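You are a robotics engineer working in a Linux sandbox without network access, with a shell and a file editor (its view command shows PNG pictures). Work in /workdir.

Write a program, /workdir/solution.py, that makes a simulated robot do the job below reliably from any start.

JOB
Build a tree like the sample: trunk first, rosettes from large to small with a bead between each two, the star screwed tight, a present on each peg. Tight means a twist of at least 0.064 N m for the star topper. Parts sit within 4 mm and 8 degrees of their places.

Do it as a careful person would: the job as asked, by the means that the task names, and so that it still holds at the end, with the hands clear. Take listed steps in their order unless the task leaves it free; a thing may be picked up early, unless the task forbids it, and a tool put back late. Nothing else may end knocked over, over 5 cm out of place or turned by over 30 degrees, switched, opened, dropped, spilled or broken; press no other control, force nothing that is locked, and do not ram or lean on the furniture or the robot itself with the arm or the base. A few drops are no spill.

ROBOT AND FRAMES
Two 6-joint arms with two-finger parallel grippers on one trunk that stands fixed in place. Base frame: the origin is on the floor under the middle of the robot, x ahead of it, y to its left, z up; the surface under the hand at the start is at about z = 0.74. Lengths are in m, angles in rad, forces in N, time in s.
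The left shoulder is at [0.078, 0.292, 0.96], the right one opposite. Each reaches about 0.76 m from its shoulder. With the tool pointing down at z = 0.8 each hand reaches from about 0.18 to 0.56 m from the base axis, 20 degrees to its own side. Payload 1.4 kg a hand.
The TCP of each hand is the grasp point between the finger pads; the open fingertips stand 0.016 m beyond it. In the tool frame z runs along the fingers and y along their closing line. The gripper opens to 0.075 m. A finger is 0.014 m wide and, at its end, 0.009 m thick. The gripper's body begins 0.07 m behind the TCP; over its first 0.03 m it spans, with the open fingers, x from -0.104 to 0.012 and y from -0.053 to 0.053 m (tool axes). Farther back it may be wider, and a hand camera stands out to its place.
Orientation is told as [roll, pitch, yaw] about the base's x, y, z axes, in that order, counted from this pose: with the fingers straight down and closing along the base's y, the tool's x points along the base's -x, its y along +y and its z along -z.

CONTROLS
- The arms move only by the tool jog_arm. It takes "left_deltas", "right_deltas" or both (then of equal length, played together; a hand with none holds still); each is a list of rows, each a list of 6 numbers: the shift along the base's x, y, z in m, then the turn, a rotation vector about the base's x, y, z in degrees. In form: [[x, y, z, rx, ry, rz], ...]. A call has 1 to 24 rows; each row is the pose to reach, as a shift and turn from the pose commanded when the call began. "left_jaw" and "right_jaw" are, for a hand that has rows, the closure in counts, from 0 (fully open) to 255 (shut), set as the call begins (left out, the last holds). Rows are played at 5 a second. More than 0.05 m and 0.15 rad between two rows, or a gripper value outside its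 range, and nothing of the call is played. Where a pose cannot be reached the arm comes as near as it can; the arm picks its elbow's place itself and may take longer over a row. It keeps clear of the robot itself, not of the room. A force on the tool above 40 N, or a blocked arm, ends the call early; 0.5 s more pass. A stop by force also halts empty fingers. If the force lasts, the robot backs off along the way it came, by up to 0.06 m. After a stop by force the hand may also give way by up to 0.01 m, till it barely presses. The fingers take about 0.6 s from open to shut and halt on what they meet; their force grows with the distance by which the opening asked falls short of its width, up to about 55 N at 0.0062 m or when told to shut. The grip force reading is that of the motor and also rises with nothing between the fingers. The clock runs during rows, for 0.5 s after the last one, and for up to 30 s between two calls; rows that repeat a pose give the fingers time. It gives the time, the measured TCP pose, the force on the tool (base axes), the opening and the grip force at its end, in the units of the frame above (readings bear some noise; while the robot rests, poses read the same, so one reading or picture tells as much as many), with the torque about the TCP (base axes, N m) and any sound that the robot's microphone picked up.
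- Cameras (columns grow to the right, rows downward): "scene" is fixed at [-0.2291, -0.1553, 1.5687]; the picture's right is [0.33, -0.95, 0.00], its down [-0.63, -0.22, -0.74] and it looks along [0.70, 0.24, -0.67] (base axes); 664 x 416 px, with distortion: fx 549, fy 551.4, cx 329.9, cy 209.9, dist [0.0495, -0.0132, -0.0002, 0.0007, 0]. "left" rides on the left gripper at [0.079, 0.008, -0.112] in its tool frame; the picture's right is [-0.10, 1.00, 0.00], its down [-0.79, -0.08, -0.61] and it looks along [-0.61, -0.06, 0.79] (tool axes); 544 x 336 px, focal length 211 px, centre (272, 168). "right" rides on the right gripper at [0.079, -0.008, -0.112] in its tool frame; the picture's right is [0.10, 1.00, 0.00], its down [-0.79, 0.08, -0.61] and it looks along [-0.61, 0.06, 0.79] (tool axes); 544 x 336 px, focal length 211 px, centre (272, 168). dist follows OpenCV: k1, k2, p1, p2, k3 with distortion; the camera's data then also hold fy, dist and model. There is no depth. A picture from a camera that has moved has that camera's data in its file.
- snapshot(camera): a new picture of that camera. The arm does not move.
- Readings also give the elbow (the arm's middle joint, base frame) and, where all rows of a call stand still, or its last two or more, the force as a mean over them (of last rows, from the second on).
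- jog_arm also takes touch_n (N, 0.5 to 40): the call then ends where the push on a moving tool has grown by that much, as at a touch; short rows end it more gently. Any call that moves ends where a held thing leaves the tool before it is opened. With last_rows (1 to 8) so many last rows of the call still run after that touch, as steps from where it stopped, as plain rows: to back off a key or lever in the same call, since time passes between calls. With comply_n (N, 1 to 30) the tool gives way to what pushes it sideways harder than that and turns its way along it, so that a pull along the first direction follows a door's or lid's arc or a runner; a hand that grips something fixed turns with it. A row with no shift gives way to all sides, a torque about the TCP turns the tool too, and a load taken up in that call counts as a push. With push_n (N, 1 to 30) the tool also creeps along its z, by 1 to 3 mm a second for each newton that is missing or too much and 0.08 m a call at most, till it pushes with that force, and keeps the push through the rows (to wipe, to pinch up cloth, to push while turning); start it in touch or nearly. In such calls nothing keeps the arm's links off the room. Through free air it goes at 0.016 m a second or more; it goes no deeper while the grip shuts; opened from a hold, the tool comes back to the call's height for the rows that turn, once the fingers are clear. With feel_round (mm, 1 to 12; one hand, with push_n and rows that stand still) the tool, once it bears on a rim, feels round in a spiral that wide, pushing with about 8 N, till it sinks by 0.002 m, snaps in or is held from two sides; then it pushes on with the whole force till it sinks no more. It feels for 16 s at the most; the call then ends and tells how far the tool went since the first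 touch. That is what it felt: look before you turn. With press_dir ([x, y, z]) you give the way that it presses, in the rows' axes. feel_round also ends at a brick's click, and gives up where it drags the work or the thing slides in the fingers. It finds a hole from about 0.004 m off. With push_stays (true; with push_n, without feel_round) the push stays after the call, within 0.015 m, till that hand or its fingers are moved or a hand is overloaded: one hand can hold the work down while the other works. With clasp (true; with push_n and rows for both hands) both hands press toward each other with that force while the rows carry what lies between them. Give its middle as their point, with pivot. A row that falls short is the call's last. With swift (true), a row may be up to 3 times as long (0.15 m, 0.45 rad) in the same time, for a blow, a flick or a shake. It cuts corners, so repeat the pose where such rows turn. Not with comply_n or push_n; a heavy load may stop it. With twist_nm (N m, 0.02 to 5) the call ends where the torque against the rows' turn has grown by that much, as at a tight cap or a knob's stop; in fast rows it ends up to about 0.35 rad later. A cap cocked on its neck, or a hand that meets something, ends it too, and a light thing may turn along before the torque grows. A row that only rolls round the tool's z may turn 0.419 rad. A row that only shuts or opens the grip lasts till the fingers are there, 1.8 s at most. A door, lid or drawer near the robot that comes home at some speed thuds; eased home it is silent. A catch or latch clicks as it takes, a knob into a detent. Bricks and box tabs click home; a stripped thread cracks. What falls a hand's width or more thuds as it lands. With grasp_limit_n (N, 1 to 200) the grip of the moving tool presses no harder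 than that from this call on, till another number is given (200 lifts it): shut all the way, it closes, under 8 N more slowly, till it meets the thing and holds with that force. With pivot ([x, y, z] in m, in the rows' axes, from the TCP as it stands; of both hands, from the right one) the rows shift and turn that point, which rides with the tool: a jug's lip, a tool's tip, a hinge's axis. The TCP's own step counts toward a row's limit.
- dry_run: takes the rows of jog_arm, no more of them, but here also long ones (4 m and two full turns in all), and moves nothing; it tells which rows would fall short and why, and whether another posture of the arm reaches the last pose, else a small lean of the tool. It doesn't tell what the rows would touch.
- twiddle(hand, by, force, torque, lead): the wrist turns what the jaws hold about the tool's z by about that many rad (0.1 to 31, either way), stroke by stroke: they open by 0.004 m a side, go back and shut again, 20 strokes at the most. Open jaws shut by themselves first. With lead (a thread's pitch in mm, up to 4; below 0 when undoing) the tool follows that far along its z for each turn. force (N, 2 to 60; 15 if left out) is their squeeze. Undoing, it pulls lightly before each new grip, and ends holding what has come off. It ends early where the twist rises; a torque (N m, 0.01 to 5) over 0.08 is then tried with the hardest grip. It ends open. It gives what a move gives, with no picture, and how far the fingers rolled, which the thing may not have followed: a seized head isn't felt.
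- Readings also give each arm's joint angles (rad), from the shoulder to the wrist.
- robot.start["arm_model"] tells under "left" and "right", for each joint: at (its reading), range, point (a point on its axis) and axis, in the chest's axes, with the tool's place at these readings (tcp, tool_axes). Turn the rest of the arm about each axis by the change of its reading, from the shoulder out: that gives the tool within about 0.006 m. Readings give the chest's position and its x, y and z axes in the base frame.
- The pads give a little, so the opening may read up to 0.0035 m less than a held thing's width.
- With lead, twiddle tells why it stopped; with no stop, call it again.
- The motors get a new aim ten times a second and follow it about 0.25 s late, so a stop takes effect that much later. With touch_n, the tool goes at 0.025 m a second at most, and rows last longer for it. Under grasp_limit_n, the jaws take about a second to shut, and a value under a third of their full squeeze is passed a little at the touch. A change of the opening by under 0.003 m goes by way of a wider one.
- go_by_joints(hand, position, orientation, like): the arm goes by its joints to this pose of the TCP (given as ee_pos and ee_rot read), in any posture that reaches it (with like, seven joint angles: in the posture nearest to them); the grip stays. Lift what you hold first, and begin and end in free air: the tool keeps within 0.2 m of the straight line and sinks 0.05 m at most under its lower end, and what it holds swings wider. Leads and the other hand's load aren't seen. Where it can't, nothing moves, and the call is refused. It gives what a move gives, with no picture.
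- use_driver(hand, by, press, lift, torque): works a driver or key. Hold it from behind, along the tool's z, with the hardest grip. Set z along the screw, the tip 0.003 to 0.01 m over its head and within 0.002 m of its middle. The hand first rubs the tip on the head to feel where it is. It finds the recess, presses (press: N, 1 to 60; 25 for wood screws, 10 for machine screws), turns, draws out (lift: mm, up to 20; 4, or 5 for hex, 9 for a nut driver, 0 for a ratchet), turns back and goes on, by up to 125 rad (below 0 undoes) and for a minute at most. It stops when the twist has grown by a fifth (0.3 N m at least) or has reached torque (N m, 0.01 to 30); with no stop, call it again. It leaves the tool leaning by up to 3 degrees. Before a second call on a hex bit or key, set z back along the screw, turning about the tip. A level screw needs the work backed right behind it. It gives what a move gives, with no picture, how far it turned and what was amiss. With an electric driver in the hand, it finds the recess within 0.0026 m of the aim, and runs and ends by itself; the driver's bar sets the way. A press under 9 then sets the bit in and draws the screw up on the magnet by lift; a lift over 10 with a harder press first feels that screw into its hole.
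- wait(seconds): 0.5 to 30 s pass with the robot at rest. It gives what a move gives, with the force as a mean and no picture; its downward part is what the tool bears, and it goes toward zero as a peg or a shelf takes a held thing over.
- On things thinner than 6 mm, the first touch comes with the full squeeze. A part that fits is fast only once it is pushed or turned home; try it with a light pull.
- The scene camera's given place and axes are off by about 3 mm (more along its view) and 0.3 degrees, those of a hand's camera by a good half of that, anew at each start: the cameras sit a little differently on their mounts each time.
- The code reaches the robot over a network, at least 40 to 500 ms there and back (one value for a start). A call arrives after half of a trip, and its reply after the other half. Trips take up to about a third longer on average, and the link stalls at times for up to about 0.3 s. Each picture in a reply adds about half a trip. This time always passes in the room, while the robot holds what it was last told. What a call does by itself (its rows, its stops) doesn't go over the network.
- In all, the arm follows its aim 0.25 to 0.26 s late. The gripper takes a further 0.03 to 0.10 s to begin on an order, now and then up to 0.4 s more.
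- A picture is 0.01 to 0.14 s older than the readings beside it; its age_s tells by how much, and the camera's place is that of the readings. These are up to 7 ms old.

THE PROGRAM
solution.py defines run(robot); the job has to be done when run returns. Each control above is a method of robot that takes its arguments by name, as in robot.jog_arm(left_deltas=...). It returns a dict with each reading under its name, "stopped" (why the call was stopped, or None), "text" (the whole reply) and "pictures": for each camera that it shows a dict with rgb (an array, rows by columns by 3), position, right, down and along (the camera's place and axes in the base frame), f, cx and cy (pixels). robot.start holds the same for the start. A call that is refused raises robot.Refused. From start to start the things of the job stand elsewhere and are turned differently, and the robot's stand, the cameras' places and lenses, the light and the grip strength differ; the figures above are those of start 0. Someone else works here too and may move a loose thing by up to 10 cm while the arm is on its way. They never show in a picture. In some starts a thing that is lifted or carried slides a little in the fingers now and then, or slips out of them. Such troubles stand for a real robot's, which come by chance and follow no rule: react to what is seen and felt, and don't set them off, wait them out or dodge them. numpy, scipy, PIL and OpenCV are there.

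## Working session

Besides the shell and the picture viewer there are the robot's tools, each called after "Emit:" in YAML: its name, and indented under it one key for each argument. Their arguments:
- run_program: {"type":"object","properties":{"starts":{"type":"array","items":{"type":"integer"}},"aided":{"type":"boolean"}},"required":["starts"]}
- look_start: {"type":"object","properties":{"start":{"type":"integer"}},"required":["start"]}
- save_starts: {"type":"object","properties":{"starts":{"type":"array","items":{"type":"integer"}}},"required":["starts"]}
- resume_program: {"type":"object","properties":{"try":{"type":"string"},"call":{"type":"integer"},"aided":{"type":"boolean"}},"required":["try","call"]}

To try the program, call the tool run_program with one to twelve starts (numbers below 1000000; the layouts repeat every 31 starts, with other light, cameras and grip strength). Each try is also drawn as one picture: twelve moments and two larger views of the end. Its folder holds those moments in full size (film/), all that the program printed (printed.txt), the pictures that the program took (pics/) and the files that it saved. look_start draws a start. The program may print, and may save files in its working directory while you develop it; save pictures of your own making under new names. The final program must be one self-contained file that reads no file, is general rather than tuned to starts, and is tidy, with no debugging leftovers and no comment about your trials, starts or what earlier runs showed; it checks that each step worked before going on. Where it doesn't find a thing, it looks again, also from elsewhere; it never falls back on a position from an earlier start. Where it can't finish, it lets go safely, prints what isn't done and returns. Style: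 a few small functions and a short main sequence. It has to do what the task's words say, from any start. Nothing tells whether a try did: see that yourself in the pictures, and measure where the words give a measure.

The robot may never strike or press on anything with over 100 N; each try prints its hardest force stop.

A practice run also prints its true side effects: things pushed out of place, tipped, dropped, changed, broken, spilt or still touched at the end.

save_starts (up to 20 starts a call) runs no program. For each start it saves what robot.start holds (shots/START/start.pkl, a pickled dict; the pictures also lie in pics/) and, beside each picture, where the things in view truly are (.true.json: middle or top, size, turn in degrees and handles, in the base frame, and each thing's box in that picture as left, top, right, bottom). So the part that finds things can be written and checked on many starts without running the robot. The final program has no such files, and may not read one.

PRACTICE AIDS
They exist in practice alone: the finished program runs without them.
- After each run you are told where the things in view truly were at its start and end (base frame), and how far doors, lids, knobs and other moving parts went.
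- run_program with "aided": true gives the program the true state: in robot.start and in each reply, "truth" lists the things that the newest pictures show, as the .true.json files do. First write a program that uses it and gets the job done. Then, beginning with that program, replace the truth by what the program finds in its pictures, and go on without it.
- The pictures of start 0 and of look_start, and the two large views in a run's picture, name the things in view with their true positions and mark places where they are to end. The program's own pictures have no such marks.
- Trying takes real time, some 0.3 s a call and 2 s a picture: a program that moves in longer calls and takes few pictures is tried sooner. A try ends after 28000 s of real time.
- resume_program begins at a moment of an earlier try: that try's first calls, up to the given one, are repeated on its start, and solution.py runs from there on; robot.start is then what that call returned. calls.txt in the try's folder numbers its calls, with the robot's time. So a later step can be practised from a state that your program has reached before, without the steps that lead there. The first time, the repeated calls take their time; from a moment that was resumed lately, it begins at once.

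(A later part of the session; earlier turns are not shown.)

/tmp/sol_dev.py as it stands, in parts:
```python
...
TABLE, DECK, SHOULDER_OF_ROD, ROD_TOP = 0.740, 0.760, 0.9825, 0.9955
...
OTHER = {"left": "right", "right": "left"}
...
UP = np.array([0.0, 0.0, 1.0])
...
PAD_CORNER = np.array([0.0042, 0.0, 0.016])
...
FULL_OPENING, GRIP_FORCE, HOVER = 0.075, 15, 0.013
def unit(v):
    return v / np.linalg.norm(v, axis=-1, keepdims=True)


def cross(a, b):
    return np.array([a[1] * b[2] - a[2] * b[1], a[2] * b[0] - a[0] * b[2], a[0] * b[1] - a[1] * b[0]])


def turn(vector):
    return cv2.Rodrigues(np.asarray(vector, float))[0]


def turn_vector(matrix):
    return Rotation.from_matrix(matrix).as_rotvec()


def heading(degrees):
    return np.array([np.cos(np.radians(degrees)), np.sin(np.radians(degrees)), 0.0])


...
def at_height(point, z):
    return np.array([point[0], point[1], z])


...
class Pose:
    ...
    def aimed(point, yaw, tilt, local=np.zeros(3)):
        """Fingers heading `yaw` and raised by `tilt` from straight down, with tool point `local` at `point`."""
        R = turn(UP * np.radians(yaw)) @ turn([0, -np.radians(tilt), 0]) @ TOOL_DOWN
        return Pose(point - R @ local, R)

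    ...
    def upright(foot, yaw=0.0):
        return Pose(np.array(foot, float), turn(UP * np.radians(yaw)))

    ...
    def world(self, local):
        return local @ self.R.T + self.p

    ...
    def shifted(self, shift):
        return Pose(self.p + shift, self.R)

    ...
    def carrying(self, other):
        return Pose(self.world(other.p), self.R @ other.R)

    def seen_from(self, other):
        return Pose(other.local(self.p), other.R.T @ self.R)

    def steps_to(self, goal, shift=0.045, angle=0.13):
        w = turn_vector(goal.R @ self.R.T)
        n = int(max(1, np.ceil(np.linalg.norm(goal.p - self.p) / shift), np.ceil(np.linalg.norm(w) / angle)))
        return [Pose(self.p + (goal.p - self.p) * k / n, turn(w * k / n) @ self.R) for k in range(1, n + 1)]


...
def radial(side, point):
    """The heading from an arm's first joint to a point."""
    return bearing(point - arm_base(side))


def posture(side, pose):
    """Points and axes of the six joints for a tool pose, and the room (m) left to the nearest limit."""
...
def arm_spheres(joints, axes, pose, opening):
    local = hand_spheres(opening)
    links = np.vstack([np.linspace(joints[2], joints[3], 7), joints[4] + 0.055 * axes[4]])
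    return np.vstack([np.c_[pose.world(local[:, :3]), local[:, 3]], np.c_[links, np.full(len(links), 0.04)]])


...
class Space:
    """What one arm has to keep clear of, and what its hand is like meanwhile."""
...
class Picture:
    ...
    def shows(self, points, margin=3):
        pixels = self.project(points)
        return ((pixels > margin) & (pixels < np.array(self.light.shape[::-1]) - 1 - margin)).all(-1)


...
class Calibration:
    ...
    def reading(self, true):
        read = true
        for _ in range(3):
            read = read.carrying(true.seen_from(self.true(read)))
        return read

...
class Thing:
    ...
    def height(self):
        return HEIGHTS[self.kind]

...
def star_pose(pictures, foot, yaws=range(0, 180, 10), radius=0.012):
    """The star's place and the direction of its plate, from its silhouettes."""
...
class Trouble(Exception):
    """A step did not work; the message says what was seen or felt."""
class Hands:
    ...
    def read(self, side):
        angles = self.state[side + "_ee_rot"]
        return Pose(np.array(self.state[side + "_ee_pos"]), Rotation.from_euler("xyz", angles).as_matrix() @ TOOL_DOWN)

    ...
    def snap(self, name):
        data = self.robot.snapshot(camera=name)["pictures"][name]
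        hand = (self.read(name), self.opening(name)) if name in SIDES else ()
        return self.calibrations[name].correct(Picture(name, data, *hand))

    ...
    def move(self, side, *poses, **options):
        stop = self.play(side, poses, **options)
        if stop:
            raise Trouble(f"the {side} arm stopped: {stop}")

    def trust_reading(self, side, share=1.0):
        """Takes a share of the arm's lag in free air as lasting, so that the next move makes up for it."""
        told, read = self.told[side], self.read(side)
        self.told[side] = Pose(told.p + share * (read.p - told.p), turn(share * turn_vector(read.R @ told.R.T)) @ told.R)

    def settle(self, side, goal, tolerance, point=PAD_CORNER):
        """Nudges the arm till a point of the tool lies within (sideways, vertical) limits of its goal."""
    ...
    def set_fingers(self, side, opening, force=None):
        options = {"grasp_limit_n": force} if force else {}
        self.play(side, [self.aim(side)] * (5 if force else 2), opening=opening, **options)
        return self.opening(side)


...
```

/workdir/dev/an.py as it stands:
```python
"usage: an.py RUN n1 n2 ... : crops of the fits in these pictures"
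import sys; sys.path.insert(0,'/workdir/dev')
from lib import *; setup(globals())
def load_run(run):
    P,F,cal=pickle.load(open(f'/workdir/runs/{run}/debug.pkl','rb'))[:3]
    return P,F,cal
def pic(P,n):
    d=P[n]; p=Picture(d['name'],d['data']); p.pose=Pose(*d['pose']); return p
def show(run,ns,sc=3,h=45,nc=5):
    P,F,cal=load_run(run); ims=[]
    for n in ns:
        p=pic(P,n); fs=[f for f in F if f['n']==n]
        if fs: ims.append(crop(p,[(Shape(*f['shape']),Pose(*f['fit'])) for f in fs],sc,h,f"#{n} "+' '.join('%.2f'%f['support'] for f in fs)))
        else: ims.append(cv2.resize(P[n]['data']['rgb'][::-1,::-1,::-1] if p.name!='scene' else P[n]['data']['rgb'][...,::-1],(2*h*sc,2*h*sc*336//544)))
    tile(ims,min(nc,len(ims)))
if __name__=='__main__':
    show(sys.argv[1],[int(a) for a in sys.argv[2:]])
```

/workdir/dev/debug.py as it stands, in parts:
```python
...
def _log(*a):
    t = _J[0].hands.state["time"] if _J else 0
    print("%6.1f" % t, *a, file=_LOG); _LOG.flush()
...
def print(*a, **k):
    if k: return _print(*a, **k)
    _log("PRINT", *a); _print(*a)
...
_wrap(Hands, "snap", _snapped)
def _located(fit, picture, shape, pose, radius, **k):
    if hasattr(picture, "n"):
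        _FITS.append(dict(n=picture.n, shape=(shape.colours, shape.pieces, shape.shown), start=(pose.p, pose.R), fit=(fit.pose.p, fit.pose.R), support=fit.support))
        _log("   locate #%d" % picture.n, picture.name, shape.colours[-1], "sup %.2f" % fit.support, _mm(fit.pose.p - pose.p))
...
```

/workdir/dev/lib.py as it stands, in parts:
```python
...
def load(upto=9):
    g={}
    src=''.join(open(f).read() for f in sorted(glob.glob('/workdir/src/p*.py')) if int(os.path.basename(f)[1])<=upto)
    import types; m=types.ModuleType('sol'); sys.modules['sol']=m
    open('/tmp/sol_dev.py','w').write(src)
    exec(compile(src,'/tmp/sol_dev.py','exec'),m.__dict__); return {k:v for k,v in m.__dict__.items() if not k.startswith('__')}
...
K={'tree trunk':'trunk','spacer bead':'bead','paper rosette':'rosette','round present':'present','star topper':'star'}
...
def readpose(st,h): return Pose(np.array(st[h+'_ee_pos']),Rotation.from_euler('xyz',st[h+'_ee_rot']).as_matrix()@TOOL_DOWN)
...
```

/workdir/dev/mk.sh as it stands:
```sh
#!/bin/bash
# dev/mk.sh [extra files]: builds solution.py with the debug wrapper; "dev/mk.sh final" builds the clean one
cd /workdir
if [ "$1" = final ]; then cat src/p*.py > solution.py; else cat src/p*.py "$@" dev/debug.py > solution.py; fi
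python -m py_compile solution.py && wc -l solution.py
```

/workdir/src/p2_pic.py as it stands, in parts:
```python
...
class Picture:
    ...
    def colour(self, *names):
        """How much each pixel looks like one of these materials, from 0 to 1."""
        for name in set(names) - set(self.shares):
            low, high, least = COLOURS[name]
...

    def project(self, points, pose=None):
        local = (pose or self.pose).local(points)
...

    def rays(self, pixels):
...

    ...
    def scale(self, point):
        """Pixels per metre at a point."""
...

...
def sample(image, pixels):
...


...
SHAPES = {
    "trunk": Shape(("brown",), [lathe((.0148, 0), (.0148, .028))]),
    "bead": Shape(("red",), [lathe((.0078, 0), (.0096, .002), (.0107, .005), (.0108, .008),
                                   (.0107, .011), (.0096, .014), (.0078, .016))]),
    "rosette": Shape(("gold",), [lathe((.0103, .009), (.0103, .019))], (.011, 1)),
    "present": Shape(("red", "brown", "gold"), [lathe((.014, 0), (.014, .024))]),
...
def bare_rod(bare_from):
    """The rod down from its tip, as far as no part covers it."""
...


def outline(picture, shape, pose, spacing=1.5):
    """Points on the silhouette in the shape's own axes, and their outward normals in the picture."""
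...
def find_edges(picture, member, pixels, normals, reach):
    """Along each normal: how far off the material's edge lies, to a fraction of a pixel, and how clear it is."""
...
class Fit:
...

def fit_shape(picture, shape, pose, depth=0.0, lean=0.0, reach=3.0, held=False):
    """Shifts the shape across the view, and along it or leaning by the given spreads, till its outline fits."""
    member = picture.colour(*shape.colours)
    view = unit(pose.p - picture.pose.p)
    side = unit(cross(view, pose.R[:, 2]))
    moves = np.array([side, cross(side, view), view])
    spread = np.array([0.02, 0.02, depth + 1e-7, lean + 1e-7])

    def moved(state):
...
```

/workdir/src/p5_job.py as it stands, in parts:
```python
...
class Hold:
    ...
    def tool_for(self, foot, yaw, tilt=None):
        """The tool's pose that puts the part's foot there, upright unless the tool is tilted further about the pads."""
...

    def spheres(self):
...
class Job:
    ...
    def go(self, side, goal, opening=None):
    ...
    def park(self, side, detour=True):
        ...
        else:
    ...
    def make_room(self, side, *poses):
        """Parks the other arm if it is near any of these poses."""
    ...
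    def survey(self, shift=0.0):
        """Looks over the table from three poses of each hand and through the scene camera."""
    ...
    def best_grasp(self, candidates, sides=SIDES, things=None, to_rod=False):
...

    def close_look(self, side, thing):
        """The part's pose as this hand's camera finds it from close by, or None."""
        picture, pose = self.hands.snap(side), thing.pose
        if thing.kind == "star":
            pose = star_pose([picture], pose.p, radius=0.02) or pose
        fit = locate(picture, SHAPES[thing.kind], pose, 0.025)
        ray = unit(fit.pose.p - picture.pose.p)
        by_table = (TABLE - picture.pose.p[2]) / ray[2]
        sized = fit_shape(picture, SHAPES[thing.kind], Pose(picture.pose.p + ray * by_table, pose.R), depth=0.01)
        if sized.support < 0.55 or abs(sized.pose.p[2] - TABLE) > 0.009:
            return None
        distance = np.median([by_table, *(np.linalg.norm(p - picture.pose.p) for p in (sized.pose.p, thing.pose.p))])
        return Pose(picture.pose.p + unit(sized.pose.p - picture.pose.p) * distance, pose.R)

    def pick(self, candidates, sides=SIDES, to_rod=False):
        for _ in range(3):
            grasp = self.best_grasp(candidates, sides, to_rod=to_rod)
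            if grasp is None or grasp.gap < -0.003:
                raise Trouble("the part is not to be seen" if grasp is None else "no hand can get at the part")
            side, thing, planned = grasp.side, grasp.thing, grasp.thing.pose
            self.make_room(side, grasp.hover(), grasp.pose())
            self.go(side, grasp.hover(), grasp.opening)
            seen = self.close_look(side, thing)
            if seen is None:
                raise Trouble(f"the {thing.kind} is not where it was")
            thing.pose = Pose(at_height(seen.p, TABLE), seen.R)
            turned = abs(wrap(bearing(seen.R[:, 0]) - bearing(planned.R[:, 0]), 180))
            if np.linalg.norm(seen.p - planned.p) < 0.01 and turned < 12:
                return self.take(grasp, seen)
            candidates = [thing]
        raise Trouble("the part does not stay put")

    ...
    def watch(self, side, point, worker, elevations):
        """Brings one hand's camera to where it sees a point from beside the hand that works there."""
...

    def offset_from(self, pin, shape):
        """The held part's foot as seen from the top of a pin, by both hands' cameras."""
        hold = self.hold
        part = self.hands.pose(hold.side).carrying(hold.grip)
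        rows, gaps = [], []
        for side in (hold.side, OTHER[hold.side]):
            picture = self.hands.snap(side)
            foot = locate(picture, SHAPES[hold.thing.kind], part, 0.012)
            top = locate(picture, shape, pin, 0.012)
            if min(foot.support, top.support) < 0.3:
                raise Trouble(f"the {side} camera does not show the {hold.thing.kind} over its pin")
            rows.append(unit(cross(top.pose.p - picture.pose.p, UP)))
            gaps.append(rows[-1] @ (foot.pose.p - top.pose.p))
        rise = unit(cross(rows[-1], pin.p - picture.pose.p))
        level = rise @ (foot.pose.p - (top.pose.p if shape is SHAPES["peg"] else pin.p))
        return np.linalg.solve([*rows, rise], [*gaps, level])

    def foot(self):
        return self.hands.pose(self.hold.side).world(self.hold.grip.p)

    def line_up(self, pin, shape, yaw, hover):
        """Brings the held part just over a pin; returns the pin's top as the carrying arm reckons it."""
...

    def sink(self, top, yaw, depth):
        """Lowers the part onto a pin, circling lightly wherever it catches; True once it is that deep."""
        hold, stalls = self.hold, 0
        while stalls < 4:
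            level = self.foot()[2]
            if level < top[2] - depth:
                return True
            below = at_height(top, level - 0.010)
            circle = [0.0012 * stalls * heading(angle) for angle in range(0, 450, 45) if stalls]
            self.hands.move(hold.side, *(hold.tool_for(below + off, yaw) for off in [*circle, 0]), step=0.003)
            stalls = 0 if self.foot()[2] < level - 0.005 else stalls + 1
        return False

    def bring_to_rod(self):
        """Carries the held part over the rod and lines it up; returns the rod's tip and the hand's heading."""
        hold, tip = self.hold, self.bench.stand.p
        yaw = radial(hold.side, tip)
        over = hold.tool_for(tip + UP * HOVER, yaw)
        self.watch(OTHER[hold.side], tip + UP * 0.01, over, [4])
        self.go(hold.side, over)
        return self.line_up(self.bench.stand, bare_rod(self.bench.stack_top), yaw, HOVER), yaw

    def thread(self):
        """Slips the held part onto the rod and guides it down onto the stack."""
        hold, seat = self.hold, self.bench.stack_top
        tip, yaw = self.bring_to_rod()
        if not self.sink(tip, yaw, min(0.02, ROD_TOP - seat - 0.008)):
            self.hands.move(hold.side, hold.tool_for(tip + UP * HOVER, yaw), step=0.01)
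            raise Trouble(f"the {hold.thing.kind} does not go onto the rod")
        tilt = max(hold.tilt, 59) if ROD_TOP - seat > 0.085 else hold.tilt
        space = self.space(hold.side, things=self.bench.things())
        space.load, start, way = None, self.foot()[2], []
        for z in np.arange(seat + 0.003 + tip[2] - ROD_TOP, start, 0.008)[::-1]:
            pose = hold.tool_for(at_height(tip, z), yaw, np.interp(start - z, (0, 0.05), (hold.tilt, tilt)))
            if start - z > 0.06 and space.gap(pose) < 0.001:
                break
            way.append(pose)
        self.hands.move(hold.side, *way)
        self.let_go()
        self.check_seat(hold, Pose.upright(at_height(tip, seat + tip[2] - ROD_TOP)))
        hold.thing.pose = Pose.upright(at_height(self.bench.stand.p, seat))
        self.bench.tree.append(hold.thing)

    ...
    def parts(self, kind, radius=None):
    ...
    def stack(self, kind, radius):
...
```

View /workdir/dev/a.png

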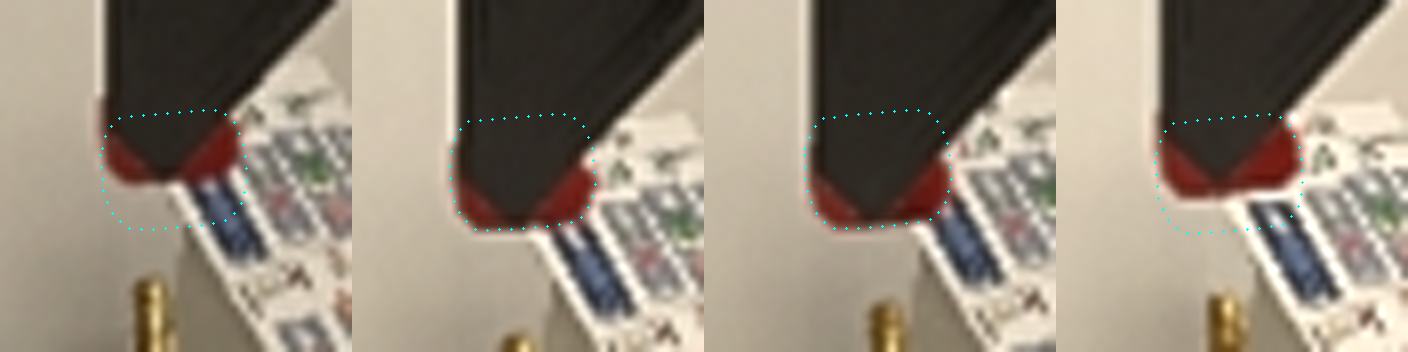

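```bash
cd /workdir; python - <<'EOF'
import re
p='src/p2_pic.py'; s=open(p).read()
a=s.index('def fit_shape'); 
s=s[:a]+'''def fit_shape(picture, shape, pose, rise=0.02, depth=0.0, lean=0.0, reach=3.0, behind=None):
    """Fits the outline by shifting it across the view; `rise`, `depth` and `lean` are the spreads it is allowed.

    Its support is the share of the outline borne out, leaving aside what the colour `behind` covers."""
    member = picture.colour(*shape.colours)
    view = unit(pose.p - picture.pose.p)
    side = unit(cross(view, pose.R[:, 2]))
    moves = np.array([side, cross(side, view), view])
    spread = np.array([0.02, rise, depth + 1e-7, lean + 1e-7])

    def moved(state):
        return Pose(pose.p + state[:3] @ moves, turn(view * state[3]) @ pose.R)

    state, support = np.zeros(4), 0.0
    for search in (reach, 2.0, 1.5):
        points, normals = outline(picture, shape, moved(state))
        if len(points) < 6:
            return Fit(pose, 0.0)
        pixels = picture.project(moved(state).world(points))
        miss, clear, beyond = find_edges(picture, member, pixels, normals, search)
        shown = sample(picture.colour(behind), beyond) < 0.4 if behind else np.ones(len(points))
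        slopes = np.column_stack([((picture.project(moved(state + nudge).world(points)) - pixels) * normals).sum(1)
                                  for nudge in np.eye(4) * 1e-4]) / 1e-4
        step = np.zeros(4)
        for width in (search, 1.0, 0.5, 0.5):
            weights = shown * clear ** 2 / (1 + ((miss - slopes @ step) / width) ** 2) ** 2 / 0.4 ** 2
            step = np.linalg.solve(slopes.T * weights @ slopes + np.diag(spread ** -2.0),
                                   slopes.T @ (weights * miss) - state / spread ** 2)
        state = state + step
        borne_out = (clear > 0.35) & (np.abs(miss - slopes @ step) < 0.9)
        support = np.sum(borne_out * shown) / max(shown.sum(), 0.3 * len(points))
    return Fit(moved(state), support)


def search_shape(picture, shape, pose, radius, rise=None, behind=None):
    """The place across the view, within a radius, where the picture holds most of a blob of this shape."""
    pieces = [picture.project(pose.world(piece)) for piece in shape.pieces]
    reach = int(radius * picture.scale(pose.p)) + 1
    low = np.floor(np.vstack(pieces).min(0)).astype(int) - 4
    size = np.ceil(np.vstack(pieces).max(0)).astype(int) + 4 - low
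    if size.max() > 600 or reach > 300:
        return Fit(pose, 0.0)
    body = np.zeros(size[::-1], np.uint8)
    for pixels in pieces:
        cv2.fillConvexPoly(body, cv2.convexHull(np.round((pixels - low) * 8).astype(np.int32)), 1, shift=3)

    def match(image, pattern):
        window = cv2.warpAffine(image, np.float32(np.c_[np.eye(2), reach - low]), tuple(size + 2 * reach))
        return cv2.matchTemplate(window, pattern.astype(np.float32), cv2.TM_CCORR).ravel() / body.sum()

    scores = match(picture.colour(*shape.colours), 1.6 * body - 0.6 * cv2.dilate(body, np.ones((7, 7), np.uint8)))
    if behind:
        scores += match(picture.colour(behind), 0.5 * body)
    shifts = np.stack(np.meshgrid(*[np.arange(-reach, reach + 1)] * 2), axis=-1).reshape(-1, 2)
    up = unit(picture.project(pose.p + UP * 0.001) - picture.project(pose.p))
    far = ((shifts @ [up[1], -up[0]]) ** 2 + (shifts @ up * radius / (rise or radius)) ** 2) / reach ** 2
    best = np.argmax(scores - 0.1 * far)
    ray = picture.rays(picture.project(pose.p) + shifts[best])
    return Fit(Pose(picture.pose.p + ray * np.linalg.norm(pose.p - picture.pose.p), pose.R), scores[best])


def locate(picture, shape, pose, radius, rise=None, behind=None, **freedom):
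    start = search_shape(picture, shape, pose, radius, rise, behind).pose
    return fit_shape(picture, shape, start, rise or radius, behind=behind, **freedom)


def triangulate(pictures, points, level):
    """The point where the cameras' rays through these points meet, at about the given height."""
    rows, values = [UP / 0.004], [level / 0.004]
    for picture, point in zip(pictures, points):
        view = unit(point - picture.pose.p)
        side = unit(cross(view, UP))
        rows += [side / 0.0003, cross(side, view) / 0.001]
        values += [row @ point for row in rows[-2:]]
    return np.linalg.lstsq(np.array(rows), np.array(values), rcond=None)[0]
'''
open(p,'w').write(s)

p='src/p5_job.py'; s=open(p).read()
a=s.index('    def close_look'); b=s.index('    def pick(')
s=s[:a]+'''    def close_look(self, grasp):
        """The part's pose as the hand's camera finds it from beside its hover pose and from there, or None."""
        side, thing, hover = grasp.side, grasp.thing, grasp.hover()
        space = self.space(side, grasp.opening)
        asides = [hover.shifted(UP * up + heading(grasp.yaw + 90) * off - heading(grasp.yaw) * back)
                  for off in (-.055, .055, -.035, .035) for up, back in ((.02, .01), (.04, .03))]
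        pictures = []
        for pose in max(asides, key=lambda aside: min(space.gap(aside), 0.015)), hover:
            self.go(side, pose, grasp.opening)
            pictures.append(self.hands.snap(side))
        pose = thing.pose
        if thing.kind == "star":
            pose = star_pose(pictures, pose.p, radius=0.02) or pose
        for radius in 0.025, 0.004:
            fits = [locate(picture, SHAPES[thing.kind], pose, radius) for picture in pictures]
            pose = Pose(triangulate(pictures, [fit.pose.p for fit in fits], TABLE), pose.R)
        return pose if min(fit.support for fit in fits) > 0.5 and abs(pose.p[2] - TABLE) < 0.009 else None

'''+s[b:]
s=s.replace('''            self.go(side, grasp.hover(), grasp.opening)
            seen = self.close_look(side, thing)
''','''            seen = self.close_look(grasp)
''')
a=s.index('    def offset_from'); b=s.index('    def foot(')
s=s[:a]+'''    def offset_from(self, pin, shape):
        """The held part's foot as seen from the top of a pin, by both hands' cameras."""
        hold = self.hold
        part = self.hands.pose(hold.side).carrying(hold.grip)
        rows, gaps = [], []
        for side in (hold.side, OTHER[hold.side]):
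            picture = self.hands.snap(side)
            foot = locate(picture, SHAPES[hold.thing.kind], part, 0.012, 0.008, "dark")
            top = locate(picture, shape, pin, 0.012, 0.004, "green", lean=0.015)
            if min(foot.support, top.support) < 0.4:
                raise Trouble(f"the {side} camera does not show the {hold.thing.kind} over its pin")
            rows.append(unit(cross(top.pose.p - picture.pose.p, UP)))
            gaps.append(rows[-1] @ (foot.pose.p - top.pose.p))
        rise = unit(cross(rows[-1], pin.p - picture.pose.p))
        return np.linalg.solve([*rows, rise], [*gaps, rise @ (foot.pose.p - top.pose.p)])

'''+s[b:]
a=s.index('    def sink('); b=s.index('    def thread(')
s=s[:a]+'''    def sink(self, top, yaw, depth):
        """Lowers the part onto a pin, wiping it to and fro wherever it catches; True once it is that deep."""
        hold, ahead, aside = self.hold, heading(yaw), heading(yaw + 90)
        aim, lines = top - 0.0005 * ahead, list(np.arange(0.0015, -0.0055, -0.0008))
        while self.foot()[2] > top[2] - depth:
            level = self.foot()[2]
            self.hands.move(hold.side, hold.tool_for(at_height(aim, level - 0.007), yaw), step=0.0025)
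            caught, level = self.foot()[2] > level - 0.003, self.foot()[2]
            while caught:
                if not lines:
                    return False
                way = [at_height(top, level - 0.005) + ahead * lines.pop(0) + aside * off for off in (.004, -.004, .004)]
                self.hands.move(hold.side, *(hold.tool_for(point, yaw) for point in way), step=0.002)
                aside, aim, caught = -aside, self.foot(), self.foot()[2] > level - 0.002
        return True

    def bring_to_rod(self):
        """Carries the held part over the rod and lines it up; returns the rod's tip and the hand's heading."""
        hold, tip = self.hold, self.bench.stand.p
        yaw = radial(hold.side, tip)
        over = hold.tool_for(tip + UP * HOVER, yaw)
        self.make_room(hold.side, over)
        self.go(hold.side, over.shifted(UP * 0.012))
        self.hands.move(hold.side, over, step=0.006)
        self.watch(OTHER[hold.side], tip + UP * 0.01, over, [4])
        return self.line_up(self.bench.stand, bare_rod(self.bench.stack_top), yaw, HOVER), yaw

'''+s[b:]
open(p,'w').write(s)
EOF
cat > dev/e7.py <<'EOF'


def run(robot):
    job = Job(robot); job.survey(); H = job.hands; y = job.bench.stand.p
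    if y[0] < 0.495:   # grip window
        for kind, radius in (("bead", None), ("rosette", .052)):
            thing = job.best_grasp(job.parts(kind, radius)).thing
            last = None
            for d in (0, 3, 5, 7, 9, -2, -4, -6):
                g = job.best_grasp([thing]); seen = job.close_look(g)
                if seen is None: _log("EXP lost"); break
                thing.pose = Pose.upright(at_height(seen.p, TABLE))
                if last is not None: _log("EXP   moved along %.1f side %.1f z %.1f" % tuple(1e3 * (seen.p - last) @ v for v in (heading(g.yaw), heading(g.yaw + 90), UP)))
                last = seen.p
                goal = g.pose(seen.p).shifted(heading(g.yaw) * d / 1e3); side = g.side
                H.move(side, goal.shifted(UP * 0.018), goal.shifted(UP * .006), step=0.012); H.trust_reading(side, 0.7); H.move(side, goal, step=0.003); H.settle(side, goal, (0.001, 0.001))
                c = H.pose(side).world(PAD_CORNER) - seen.p
                w = H.set_fingers(side, 0, 15); c2 = H.pose(side).world(PAD_CORNER) - seen.p
                _log("EXP", kind, side, d, "corner along %.1f z %.1f -> %.1f %.1f" % (c @ heading(g.yaw) * 1e3, c[2] * 1e3, c2 @ heading(g.yaw) * 1e3, c2[2] * 1e3), "w %.1f" % (w * 1e3))
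                H.set_fingers(side, g.opening); H.move(side, g.hover())
        return
    if y[1] > 0:   # arm-arm limits
        rng = np.random.default_rng(0); data = []
        for lp in (Pose.aimed(np.array([.40, -.088, .83]), -49, 47), Pose.aimed(y + UP * .04, -28, 47)):
            job.go("left", lp)
            job.go("right", Pose.aimed(np.array([.36, -.33, 1.03]), 10, 45))
            n = 0
            while n < 70:
                p = Pose.aimed(rng.uniform([.3, -.2, .85], [.55, .1, 1.1]), rng.uniform(10, 75), rng.uniform(30, 60))
                gap = Space("right", np.array([[-99.84, 0, 100, .875]]), .075, None, H.spheres("left")).gap(p)
                if not 0.0 < gap < 0.12 or Space("right", np.array([[-99.84, 0, 100, .875]]), .075).gap(p) < .03: continue
                n += 1; row = H.calibrations["right"].reading(p); told = H.told["right"]
                r = robot.dry_run(right_deltas=[np.r_[row.p - told.p, np.degrees(turn_vector(row.R @ told.R.T))].tolist()])
                data.append((H.pose("left").p, H.pose("left").R, p.p, p.R, gap, r.get("right hand would fall short")))
        pickle.dump(data, open("dry.pkl", "wb")); job.park("left"); job.park("right")
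    job.pick(job.parts("bead"), ["left" if y[1] > 0 else "right"], to_rod=True)
    for k in range(9):
        try:
            tip, yaw = job.bring_to_rod(); n = robot.n
            ok = job.sink(tip, yaw, 0.02); _log("EXP sink", ok, "calls", robot.n - n)
            H.move(job.hold.side, job.hold.tool_for(tip + UP * 0.03, yaw), step=0.01)
        except Trouble as t:
            _log("EXP", t)
EOF
dev/mk.sh dev/e7.py
```

```text
1315 solution.py
```

Emit:
run_program:
  starts: [0,3,8]
  aided: true

```text
start 0: the program ran to its end; ended at 241 s after 190 calls; force stops 0; side effects: none; picture: runs/010_start0/film.png
truly, at the start (base frame, m): tree stand middle [0.489, 0.07, 0.868], turned -88.0 degrees; tree trunk middle [0.362, -0.124, 0.754], turned -62.0 degrees; paper rosette middle [0.59, 0.304, 0.749], turned -72.0 degrees; spacer bead middle [0.469, 0.258, 0.748], turned -96.0 degrees; paper rosette middle [0.642, -0.086, 0.749], turned -96.0 degrees; spacer bead middle [0.356, 0.189, 0.748], turned 107.0 degrees; paper rosette middle [0.47, 0.486, 0.749], turned -123.0 degrees; spacer bead middle [0.342, 0.093, 0.748], turned -99.0 degrees; paper rosette middle [0.536, -0.283, 0.749], turned 65.0 degrees; spacer bead middle [0.446, -0.079, 0.748], turned -61.0 degrees; paper rosette middle [0.382, 0.267, 0.749], turned -103.0 degrees; spacer bead middle [0.331, 0.013, 0.748], turned -93.0 degrees; paper rosette middle [0.487, -0.167, 0.749], turned -94.0 degrees; round present middle [0.61, 0.146, 0.755], turned -51.0 degrees; round present middle [0.637, 0.041, 0.755], turned 43.0 degrees; star topper middle [0.634, -0.286, 0.774], turned 124.0 degrees
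truly, at the end (base frame, m): tree stand middle [0.489, 0.07, 0.868], turned -88.0 degrees; tree trunk middle [0.362, -0.124, 0.754], turned -62.0 degrees; paper rosette middle [0.59, 0.304, 0.749], turned -72.0 degrees; spacer bead middle [0.469, 0.258, 0.748], turned -96.0 degrees; paper rosette middle [0.642, -0.086, 0.749], turned -96.0 degrees; spacer bead middle [0.356, 0.189, 0.748], turned 107.0 degrees; paper rosette middle [0.473, 0.487, 0.749], turned -134.0 degrees; spacer bead middle [0.342, 0.093, 0.748], turned -99.0 degrees; paper rosette middle [0.536, -0.283, 0.749], turned 65.0 degrees; spacer bead middle [0.47, -0.062, 0.748], turned -5.0 degrees; paper rosette middle [0.382, 0.267, 0.749], turned -103.0 degrees; spacer bead middle [0.331, 0.013, 0.748], turned -93.0 degrees; paper rosette middle [0.487, -0.167, 0.749], turned -94.0 degrees; round present middle [0.61, 0.146, 0.755], turned -51.0 degrees; round present middle [0.637, 0.041, 0.755], turned 43.0 degrees; star topper middle [0.634, -0.286, 0.774], turned 124.0 degrees

start 3: the program ran to its end; ended at 87 s after 173 calls; force stops 0; side effects: rt bead is still touched; picture: runs/010_start3/film.png
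truly, at the start (base frame, m): tree stand middle [0.512, 0.064, 0.868], turned -89.0 degrees; tree trunk middle [0.404, -0.089, 0.754], turned -60.0 degrees; paper rosette middle [0.693, 0.281, 0.749], turned -89.0 degrees; spacer bead middle [0.389, 0.191, 0.748], turned -88.0 degrees; paper rosette middle [0.606, -0.146, 0.749], turned -93.0 degrees; spacer bead middle [0.491, 0.226, 0.748], turned -88.0 degrees; paper rosette middle [0.458, 0.427, 0.749], turned -72.0 degrees; spacer bead middle [0.395, 0.119, 0.748], turned -102.0 degrees; paper rosette middle [0.614, -0.283, 0.749], turned 74.0 degrees; spacer bead middle [0.387, 0.071, 0.748], turned -96.0 degrees; paper rosette middle [0.554, 0.289, 0.749], turned -91.0 degrees; spacer bead middle [0.392, -0.014, 0.748], turned -105.0 degrees; paper rosette middle [0.5, -0.135, 0.749], turned -90.0 degrees; round present middle [0.56, 0.211, 0.755], turned -121.0 degrees; round present middle [0.614, -0.016, 0.755], turned -42.0 degrees; star topper middle [0.427, -0.157, 0.774], turned -23.0 degrees
truly, at the end (base frame, m): tree stand middle [0.512, 0.064, 0.868], turned -89.0 degrees; tree trunk middle [0.404, -0.089, 0.754], turned -60.0 degrees; paper rosette middle [0.693, 0.281, 0.749], turned -89.0 degrees; spacer bead middle [0.509, 0.069, 1.02], turned -96.0 degrees; paper rosette middle [0.606, -0.146, 0.749], turned -93.0 degrees; spacer bead middle [0.491, 0.226, 0.748], turned -88.0 degrees; paper rosette middle [0.458, 0.427, 0.749], turned -72.0 degrees; spacer bead middle [0.395, 0.119, 0.748], turned -102.0 degrees; paper rosette middle [0.614, -0.283, 0.749], turned 74.0 degrees; spacer bead middle [0.387, 0.071, 0.748], turned -96.0 degrees; paper rosette middle [0.554, 0.289, 0.749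], turned -91.0 degrees; spacer bead middle [0.392, -0.014, 0.748], turned -105.0 degrees; paper rosette middle [0.5, -0.135, 0.749], turned -90.0 degrees; round present middle [0.56, 0.211, 0.755], turned -121.0 degrees; round present middle [0.614, -0.016, 0.755], turned -42.0 degrees; star topper middle [0.427, -0.157, 0.774], turned -23.0 degrees
ne_up(self.bench.stand, bare_rod(self.bench.stack_top), yaw, HOVER), yaw
           ~~~~~~~~~~~~^^^^^^^^^^^^^^^^^^^^^^^^^^^^^^^^^^^^^^^^^^^^^^^^^^^^^^^^^^^^^^
  File "solution.py", line 1118, in line_up
    offset = self.offset_from(pin, shape)
  File "solution.py", line 1274, in g
    r = f(*a, **k)
  File "solution.py", line 1102, in offset_from
    foot = locate(picture, SHAPES[hold.thing.kind], part, 0.012, 0.008, "dark")
  File "solution.py", line 1275, in g
    if after: after(r, *a, **k)
              ~~~~~^^^^^^^^^^^^
TypeError: _located() takes 5 positional arguments but 7 were given

start 8: the program ran to its end; ended at 54 s after 25 calls; force stops 0; side effects: rt bead is still touched; picture: runs/010_start8/film.png
truly, at the start (base frame, m): tree stand middle [0.519, -0.103, 0.868], turned -90.0 degrees; tree trunk middle [0.406, -0.237, 0.754], turned 120.0 degrees; paper rosette middle [0.644, 0.149, 0.749], turned -87.0 degrees; spacer bead middle [0.414, 0.054, 0.748], turned -92.0 degrees; paper rosette middle [0.653, -0.3, 0.749], turned -86.0 degrees; spacer bead middle [0.487, 0.044, 0.748], turned -71.0 degrees; paper rosette middle [0.442, 0.285, 0.749], turned -25.0 degrees; spacer bead middle [0.397, -0.051, 0.748], turned 18.0 degrees; paper rosette middle [0.503, -0.479, 0.749], turned -117.0 degrees; spacer bead middle [0.382, -0.13, 0.748], turned -102.0 degrees; paper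 rosette middle [0.454, 0.129, 0.749], turned -73.0 degrees; spacer bead middle [0.428, -0.107, 0.748], turned -85.0 degrees; paper rosette middle [0.544, -0.275, 0.749], turned -94.0 degrees; round present middle [0.648, -0.04, 0.755], turned 151.0 degrees; round present middle [0.637, -0.142, 0.755], turned -115.0 degrees; star topper middle [0.639, -0.444, 0.774], turned 142.0 degrees
truly, at the end (base frame, m): tree stand middle [0.519, -0.103, 0.868], turned -90.0 degrees; paper rosette middle [0.644, 0.149, 0.749], turned -87.0 degrees; spacer bead middle [0.522, -0.099, 1.013], turned -114.0 degrees; paper rosette middle [0.653, -0.3, 0.749], turned -86.0 degrees; spacer bead middle [0.487, 0.044, 0.748], turned -71.0 degrees; paper rosette middle [0.442, 0.285, 0.749], turned -25.0 degrees; spacer bead middle [0.397, -0.051, 0.748], turned 18.0 degrees; paper rosette middle [0.503, -0.479, 0.749], turned -117.0 degrees; spacer bead middle [0.382, -0.13, 0.748], turned -102.0 degrees; paper rosette middle [0.454, 0.129, 0.749], turned -73.0 degrees; spacer bead middle [0.428, -0.107, 0.748], turned -85.0 degrees; paper rosette middle [0.544, -0.275, 0.749], turned -94.0 degrees; round present middle [0.648, -0.04, 0.755], turned 151.0 degrees; round present middle [0.637, -0.142, 0.755], turned -115.0 degrees; star topper middle [0.639, -0.444, 0.774], turned 142.0 degrees; sample tree middle [0.866, -0.153, 0.897], turned -124.0 degrees
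ne_up(self.bench.stand, bare_rod(self.bench.stack_top), yaw, HOVER), yaw
           ~~~~~~~~~~~~^^^^^^^^^^^^^^^^^^^^^^^^^^^^^^^^^^^^^^^^^^^^^^^^^^^^^^^^^^^^^^
  File "solution.py", line 1118, in line_up
    offset = self.offset_from(pin, shape)
  File "solution.py", line 1274, in g
    r = f(*a, **k)
  File "solution.py", line 1102, in offset_from
    foot = locate(picture, SHAPES[hold.thing.kind], part, 0.012, 0.008, "dark")
  File "solution.py", line 1275, in g
    if after: after(r, *a, **k)
              ~~~~~^^^^^^^^^^^^
TypeError: _located() takes 5 positional arguments but 7 were given
```

```bash
cd /workdir; sed -i 's/def _located(fit, picture, shape, pose, radius, \*\*k)/def _located(fit, picture, shape, pose, *a, **k)/' dev/debug.py; grep EXP runs/010_start0/log.txt | cut -c8-; python - <<'EOF'
import sys; sys.path.insert(0,'/workdir/dev')
from an import *
D=pickle.load(open('runs/010_start3/dry.pkl','rb'))
import collections
print(collections.Counter(str(d[5])[:150] for d in D))
for part in (D[:70],D[70:]):
    print(sorted((round(d[4]*1e3),'X' if d[5] else '') for d in part).__repr__().replace(", '')",'').replace("(",'').replace(", 'X')",'X'))
EOF
```

```text
EXP bead right 0 corner along 0.3 z 3.6 -> -0.1 3.4 w 20.8
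EXP   moved along -3.8 side 0.9 z 1.7
EXP bead right 3 corner along 4.0 z 3.7 -> 3.8 2.6 w 21.0
EXP   moved along -3.4 side -1.3 z 1.0
EXP bead right 5 corner along 5.8 z 3.6 -> 4.8 2.1 w 20.9
EXP   moved along 2.6 side 0.5 z -0.8
EXP bead right 7 corner along 6.5 z 1.8 -> 6.9 2.1 w 21.2
EXP   moved along -0.6 side -0.5 z 0.1
EXP bead right 9 corner along 9.1 z 2.9 -> 9.1 2.2 w 20.9
EXP   moved along 0.7 side -0.4 z -0.4
EXP bead right -2 corner along -1.6 z 2.9 -> -1.0 2.9 w 20.6
EXP   moved along 2.5 side 1.3 z -1.1
EXP bead right -4 corner along -3.8 z 3.0 -> -3.6 2.8 w 20.6
EXP   moved along -4.0 side 0.5 z 2.0
EXP bead right -6 corner along -5.2 z 4.0 -> -6.0 3.1 w 0.1
EXP rosette left 0 corner along 0.5 z 12.3 -> 0.6 11.8 w 19.6
EXP   moved along -3.0 side -0.4 z 1.8
EXP rosette left 3 corner along 3.2 z 12.0 -> 3.4 12.1 w 19.8
EXP   moved along 2.5 side -0.0 z -0.6
EXP rosette left 5 corner along 4.7 z 12.5 -> 5.2 11.4 w 19.6
EXP   moved along -1.9 side -0.5 z 0.4
EXP rosette left 7 corner along 7.6 z 12.3 -> 7.3 11.0 w 19.2
EXP   moved along 0.3 side 0.8 z 0.2
EXP rosette left 9 corner along 9.8 z 12.6 -> 8.5 11.2 w 19.1
EXP   moved along -1.0 side -0.2 z -0.2
EXP rosette left -2 corner along -1.7 z 11.9 -> -2.1 11.6 w 19.5
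EXP   moved along 0.2 side 0.1 z -0.1
EXP rosette left -4 corner along -4.1 z 10.7 -> -4.0 11.2 w 18.5
EXP   moved along 6.9 side 0.5 z -0.9
EXP rosette left -6 corner along -6.1 z 12.6 -> -5.5 12.4 w 18.9
Counter({'None': 120, 'row 1 (row 1: the arm would meet the other arm; short by 0.218 m and 0.384 rad; another posture of the arm reaches the last pose)': 1, 'row 1 (row 1: the arm would meet the other arm; short by 0.026 m and 0.105 rad; no clear posture reaches the last pose from here; it does with the too': 1, 'row 1 (row 1: the arm would meet the other arm; short by 0.045 m and 0.052 rad; no clear posture reaches the last pose from here; it does with the too': 1, 'row 1 (row 1: the arm would meet the other arm; short by 0.067 m and 0.227 rad; another posture of the arm reaches the last pose)': 1, 'row 1 (row 1: the arm would meet the other arm; short by 0.072 m and 0.209 rad; no clear posture reaches the last pose from here; it does with the too': 1, 'row 1 (row 1: the arm would meet the other arm; short by 0.096 m and 0.209 rad; another posture of the arm reaches the last pose)': 1, 'row 1 (row 1: the arm would meet the other arm; short by 0.107 m and 0.052 rad; another posture of the arm reaches the last pose)': 1, 'row 1 (row 1: the arm would meet the other arm; short by 0.188 m and 0.506 rad; another posture of the arm reaches the last pose)': 1, 'row 1 (row 1: the arm would meet the other arm; short by 0.154 m and 0.244 rad; another posture of the arm reaches the last pose)': 1, 'row 1 (row 1: the arm would meet the other arm; short by 0.136 m and 0.157 rad; no clear posture reaches the last pose from here; it does with the too': 1, 'row 1 (row 1: the arm would meet the other arm; short by 0.153 m and 0.401 rad; another posture of the arm reaches the last pose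)': 1, 'row 1 (row 1: the arm would meet the other arm; short by 0.137 m and 0.052 rad; another posture of the arm reaches the last pose)': 1, 'row 1 (row 1: the arm would meet the other arm; short by 0.081 m and 0.087 rad; another posture of the arm reaches the last pose)': 1, 'row 1 (row 1: the arm would meet the other arm; short by 0.078 m and 0.122 rad; another posture of the arm reaches the last pose)': 1, 'row 1 (row 1: the arm would meet the other arm; short by 0.079 m and 0.192 rad; another posture of the arm reaches the last pose)': 1, "row 1 (row 1: the arm can't take that pose from this posture; short by 0.004 m and 0.0 rad; no clear posture reaches the last pose from here; it does ": 1, 'row 1 (row 1: the arm would meet the other arm; short by 0.137 m and 0.314 rad; no clear posture reaches the last pose from here; it does with the too': 1, 'row 1 (row 1: the arm would meet the other arm; short by 0.072 m and 0.07 rad; no clear posture reaches the last pose from here; it does with the tool': 1, 'row 1 (row 1: the arm would meet the other arm; short by 0.2 m and 0.436 rad; another posture of the arm reaches the last pose)': 1, 'row 1 (row 1: joint 4 at its end (1 is at the shoulder); short by 0.004 m and 0.017 rad; no clear posture reaches the last pose from here; it does wit': 1})
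[3X, 4, 4X, 5X, 7, 8, 8X, 10X, 11X, 14, 15, 15, 18, 18, 18X, 18X, 19, 20X, 21, 22, 23, 23X, 24, 26, 26, 26, 27, 30X, 30X, 31, 31X, 33, 35, 36, 36, 36, 38, 39X, 41, 41, 41X, 42, 46, 46X, 49, 49X, 50, 50X, 52, 57, 57, 57, 58, 61, 67, 67, 73, 74, 75, 76, 76X, 77, 78, 80, 82, 86, 88, 101, 103, 113]
[1, 3, 6, 9, 10, 11, 13, 17, 17, 18, 19, 21, 21, 25, 25, 28, 29, 33, 35, 35, 36, 36X, 39, 39, 39, 41, 45, 45, 45, 46, 47, 48, 48, 50, 51, 51, 52, 57, 59, 61, 61, 67, 68, 69, 71, 71, 72, 73, 81, 82, 83, 84, 85, 88, 90, 92, 95, 99, 101, 103, 104, 105, 105, 109, 110, 115, 115, 115, 116, 119]
```

```bash
cd /workdir; cat > /tmp/t.py <<'EOF'
import sys; sys.path.insert(0,'/workdir/dev')
from an import *
P,F,cal=load_run('010_start0')
for n in range(7,len(P)):
    d=P[n]; p=pic(P,n); side=d['name']
    tool=readpose(d['state'],side); rel=p.read.seen_from(tool)
    out=[]
    for t in d['truth']:
        k=K.get(t['name'])
        if k in('bead','trunk','present') and (n>22 or abs(t['centre'][1]+.075)>.02):
            po=Pose.upright(at_height(t['centre'],TABLE))
            if p.shows(po.p,15):
                f=locate(p,SHAPES[k],po,.012)
                if f.support>.7:
                    v=unit(po.p-p.pose.p); s=unit(cross(v,UP)); out.append('%s%.0f %5.1f %5.1f'%(k[:2],np.linalg.norm(po.p-p.pose.p)*100,s@(f.pose.p-po.p)*1e3,cross(s,v)@(f.pose.p-po.p)*1e3))
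    print(n,side[0],'age %.2f'%d['data'].get('age_s',-1),(rel.p*1e3).round(1),' | '.join(out[:4]))
EOF
python /tmp/t.py | head -24; grep "play" runs/010_start0/log.txt | sed -n 7,24p | cut -c1-110
```

```text
7 r age 0.04 [  78.7   -8.5 -112. ] pr48  -3.8  -0.0
8 r age 0.03 [  79.2   -7.8 -112.1] be27  -5.4   0.7 | be19  -4.6  -0.2
9 r age 0.03 [  79.    -8.  -111.9] 
10 r age 0.05 [  78.7   -8.  -111.9] be36  -5.1   2.1 | be27  -4.5   0.9 | be19  -3.8   0.0
11 r age 0.05 [  79.4   -7.7 -112.1] pr41  -3.2  -3.6
12 r age 0.05 [  78.8   -7.9 -112. ] be36  -4.0   2.3 | be27  -3.6   0.9 | be19  -3.0  -0.2
13 r age 0.05 [  79.    -7.6 -111.8] tr13  -2.3  -1.4 | be42  -5.3   2.7 | pr42  -4.2  -2.5
14 r age 0.03 [  78.8   -8.2 -112.1] tr10  -2.2  -2.5 | be37  -5.1   2.4 | be27  -4.5   0.9 | be20  -3.8  -0.1
15 r age 0.03 [  79.    -7.7 -112. ] pr41  -4.2  -2.3
16 r age 0.05 [  78.9   -8.4 -111.9] be37  -4.9   1.8 | be27  -4.3   0.7 | be19  -3.7  -0.2
17 r age 0.04 [  79.1   -7.7 -112. ] pr41  -3.9  -2.3
18 r age 0.04 [  78.8   -8.5 -111.8] be19  -3.8  -0.4 | pr40  -3.8  -3.0
19 r age 0.03 [  79.1   -7.9 -111.8] 
20 r age 0.03 [  79.2   -8.  -112. ] be37  -5.6   2.3 | be27  -5.0   0.9 | be19  -4.3  -0.1
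21 r age 0.04 [  78.8   -8.  -112.2] pr41  -3.7  -2.4
22 r age 0.03 [  78.4   -7.9 -111.7] be37  -4.3   2.4 | be27  -3.8   1.1 | be19  -3.1  -0.1 | pr39  -2.9  -3.3
23 l age 0.03 [  79.5    7.1 -112. ] 
24 l age 0.03 [  79.5    7.4 -112.3] 
25 l age 0.05 [  79.3    7.5 -111.6] 
26 l age 0.05 [  79.7    7.6 -112.1] 
27 l age 0.05 [  79.4    7.7 -111.7] 
28 l age 0.05 [  79.6    8.  -111.8] 
29 l age 0.06 [  79.5    7.8 -111.9] 
30 l age 0.04 [  78.9    7.7 -111.7] 
  41.0       play 14 r 1 at [445.7, -144.2, 788.7] yt 30 47 lag [-2.3, -3.8, -1.3] w 44.1 F [-0.9, 0.4, 0.8] T
  42.3       play 16 r 1 at [429.1, -87.3, 771.0] yt 30 47 lag [-0.2, 0.4, 1.1] w 44.1 F [-2.2, -1.2, 1.7] Tz 
  44.1       play 18 r 2 at [445.4, -74.6, 744.6] yt 30 47 lag [-0.7, 0.3, -0.2] w 44.1 F [0.4, 0.7, 1.0] Tz -
  45.3       play 19 r 1 at [447.3, -72.5, 740.3] yt 30 48 lag [1.1, 2.3, 1.3] w 44.1 F [-0.6, -0.3, -1.5] Tz 
  46.1       play 20 r 1 at [447.8, -74.3, 739.9] yt 30 48 lag [1.6, 0.5, 0.9] w 44.1 F [0.1, -0.7, 0.1] Tz 0.
  46.8       play 21 r 1 at [446.7, -75.2, 739.5] yt 30 48 lag [0.4, -0.4, 0.5] w 44.1 F [0.5, 0.0, 0.1] Tz -0
  50.0       play 22 r 5 at [446.2, -75.2, 739.3] yt 30 48 lag [-0.0, -0.5, 0.3] w 20.8 F [-0.8, 0.2, 0.5] Tz 
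  51.2       play 23 r 2 at [447.4, -77.6, 739.5] yt 30 48 lag [1.1, -2.7, 0.5] w 43.3 F [-0.9, -1.1, 2.3] Tz 
  52.0       play 24 r 1 at [431.8, -85.2, 768.2] yt 30 47 lag [-1.4, -2.9, -1.9] w 43.7 F [0.9, 0.4, -1.2] Tz
  53.8       play 25 r 1 at [450.3, -136.7, 786.9] yt 30 47 lag [-2.0, -1.8, -3.2] w 43.7 F [1.2, 0.0, -1.1] T
  55.2       play 27 r 1 at [428.9, -82.5, 768.9] yt 31 47 lag [-4.2, -0.1, -1.2] w 43.7 F [-1.3, -0.9, 0.4] T
  56.9       play 29 r 2 at [445.4, -75.2, 746.8] yt 31 47 lag [0.4, -0.8, 0.2] w 43.7 F [-0.6, -1.0, 0.6] Tz 
  58.0       play 30 r 1 at [446.6, -75.6, 741.8] yt 30 47 lag [1.6, -1.2, 1.2] w 43.7 F [-0.8, 0.1, 0.3] Tz 0
  58.8       play 31 r 1 at [446.4, -74.9, 740.8] yt 30 47 lag [1.4, -0.5, 0.2] w 43.7 F [-0.4, -0.1, 0.9] Tz 
  59.5       play 32 r 1 at [445.9, -74.1, 741.3] yt 30 47 lag [0.9, 0.3, 0.7] w 43.7 F [1.5, 0.5, 1.0] Tz 0.0
  62.7       play 33 r 5 at [445.4, -73.6, 740.2] yt 30 47 lag [0.3, 1.0, -0.4] w 21.0 F [-0.6, -0.5, -0.6] Tz
  63.9       play 34 r 2 at [445.6, -73.8, 740.2] yt 30 47 lag [0.5, 0.8, -0.4] w 43.9 F [-0.2, -0.3, -0.1] Tz
  64.7       play 35 r 1 at [432.6, -80.8, 767.4] yt 30 48 lag [2.9, 2.8, -2.7] w 43.9 F [1.3, 1.3, -2.3] Tz 0
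```

```bash
cd /workdir; cat > /tmp/t.py <<'EOF'
import sys,re; sys.path.insert(0,'/workdir/dev')
from an import *
D=pickle.load(open('runs/010_start3/dry.pkl','rb'))
S=Pose.aimed(np.array([.36,-.33,1.03]),10,45)
def sph(side,pose,o): return arm_spheres(*posture(side,pose)[:2],pose,o)
names=['fin']*12+['body']*20+['mot']*3+['cam']*3+['fore']*7+['wr']
def gap(L,R,ol=.075):
    a,b=sph('left',L,ol),sph('right',R,.075); g=np.linalg.norm(a[:,None,:3]-b[:,:3],axis=2)-a[:,3:]-b[:,3]
    i,j=np.unravel_index(g.argmin(),g.shape); return round(g.min()*1e3),names[i]+str(i),names[j]+str(j)
for d in D:
    m=re.search(r'meet the other arm; short by ([\d.]+)',str(d[5]))
    if m:
        G=Pose(d[2],d[3]); steps=S.steps_to(G,.002,1); q=min(steps,key=lambda q:abs(np.linalg.norm(q.p-G.p)-float(m[1])))
        print(gap(Pose(d[0],d[1]),q),end='; ')
print()
for L,R in (((399,-88,785,-49,47),(454.5,-32.6,1026,59,56)),((481,-170,787,-48,47),(444.6,-19.8,1061,61,56))):
    f=lambda a:Pose.aimed(np.array(a[:3])/1e3,a[3],a[4],PAD_CORNER)
    print(gap(f(L),f(R),.025))
EOF
python /tmp/t.py
```

```text
(5, 'wr45', 'fin1'); (5, 'wr45', 'fin1'); (-2, 'wr45', 'fin1'); (17, 'wr45', 'fin1'); (10, 'wr45', 'fin7'); (15, 'wr45', 'fin3'); (18, 'wr45', 'fin3'); (9, 'wr45', 'fin7'); (13, 'wr45', 'fin1'); (2, 'wr45', 'fin1'); (14, 'wr45', 'fin5'); (8, 'wr45', 'fin5'); (12, 'wr45', 'fin7'); (18, 'wr45', 'fin1'); (19, 'wr45', 'fin3'); (4, 'body14', 'fin1'); (15, 'wr45', 'fin3'); (-6, 'body14', 'fin5'); 
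(30, 'wr45', 'fin5')
(34, 'fore43', 'fin5')
```

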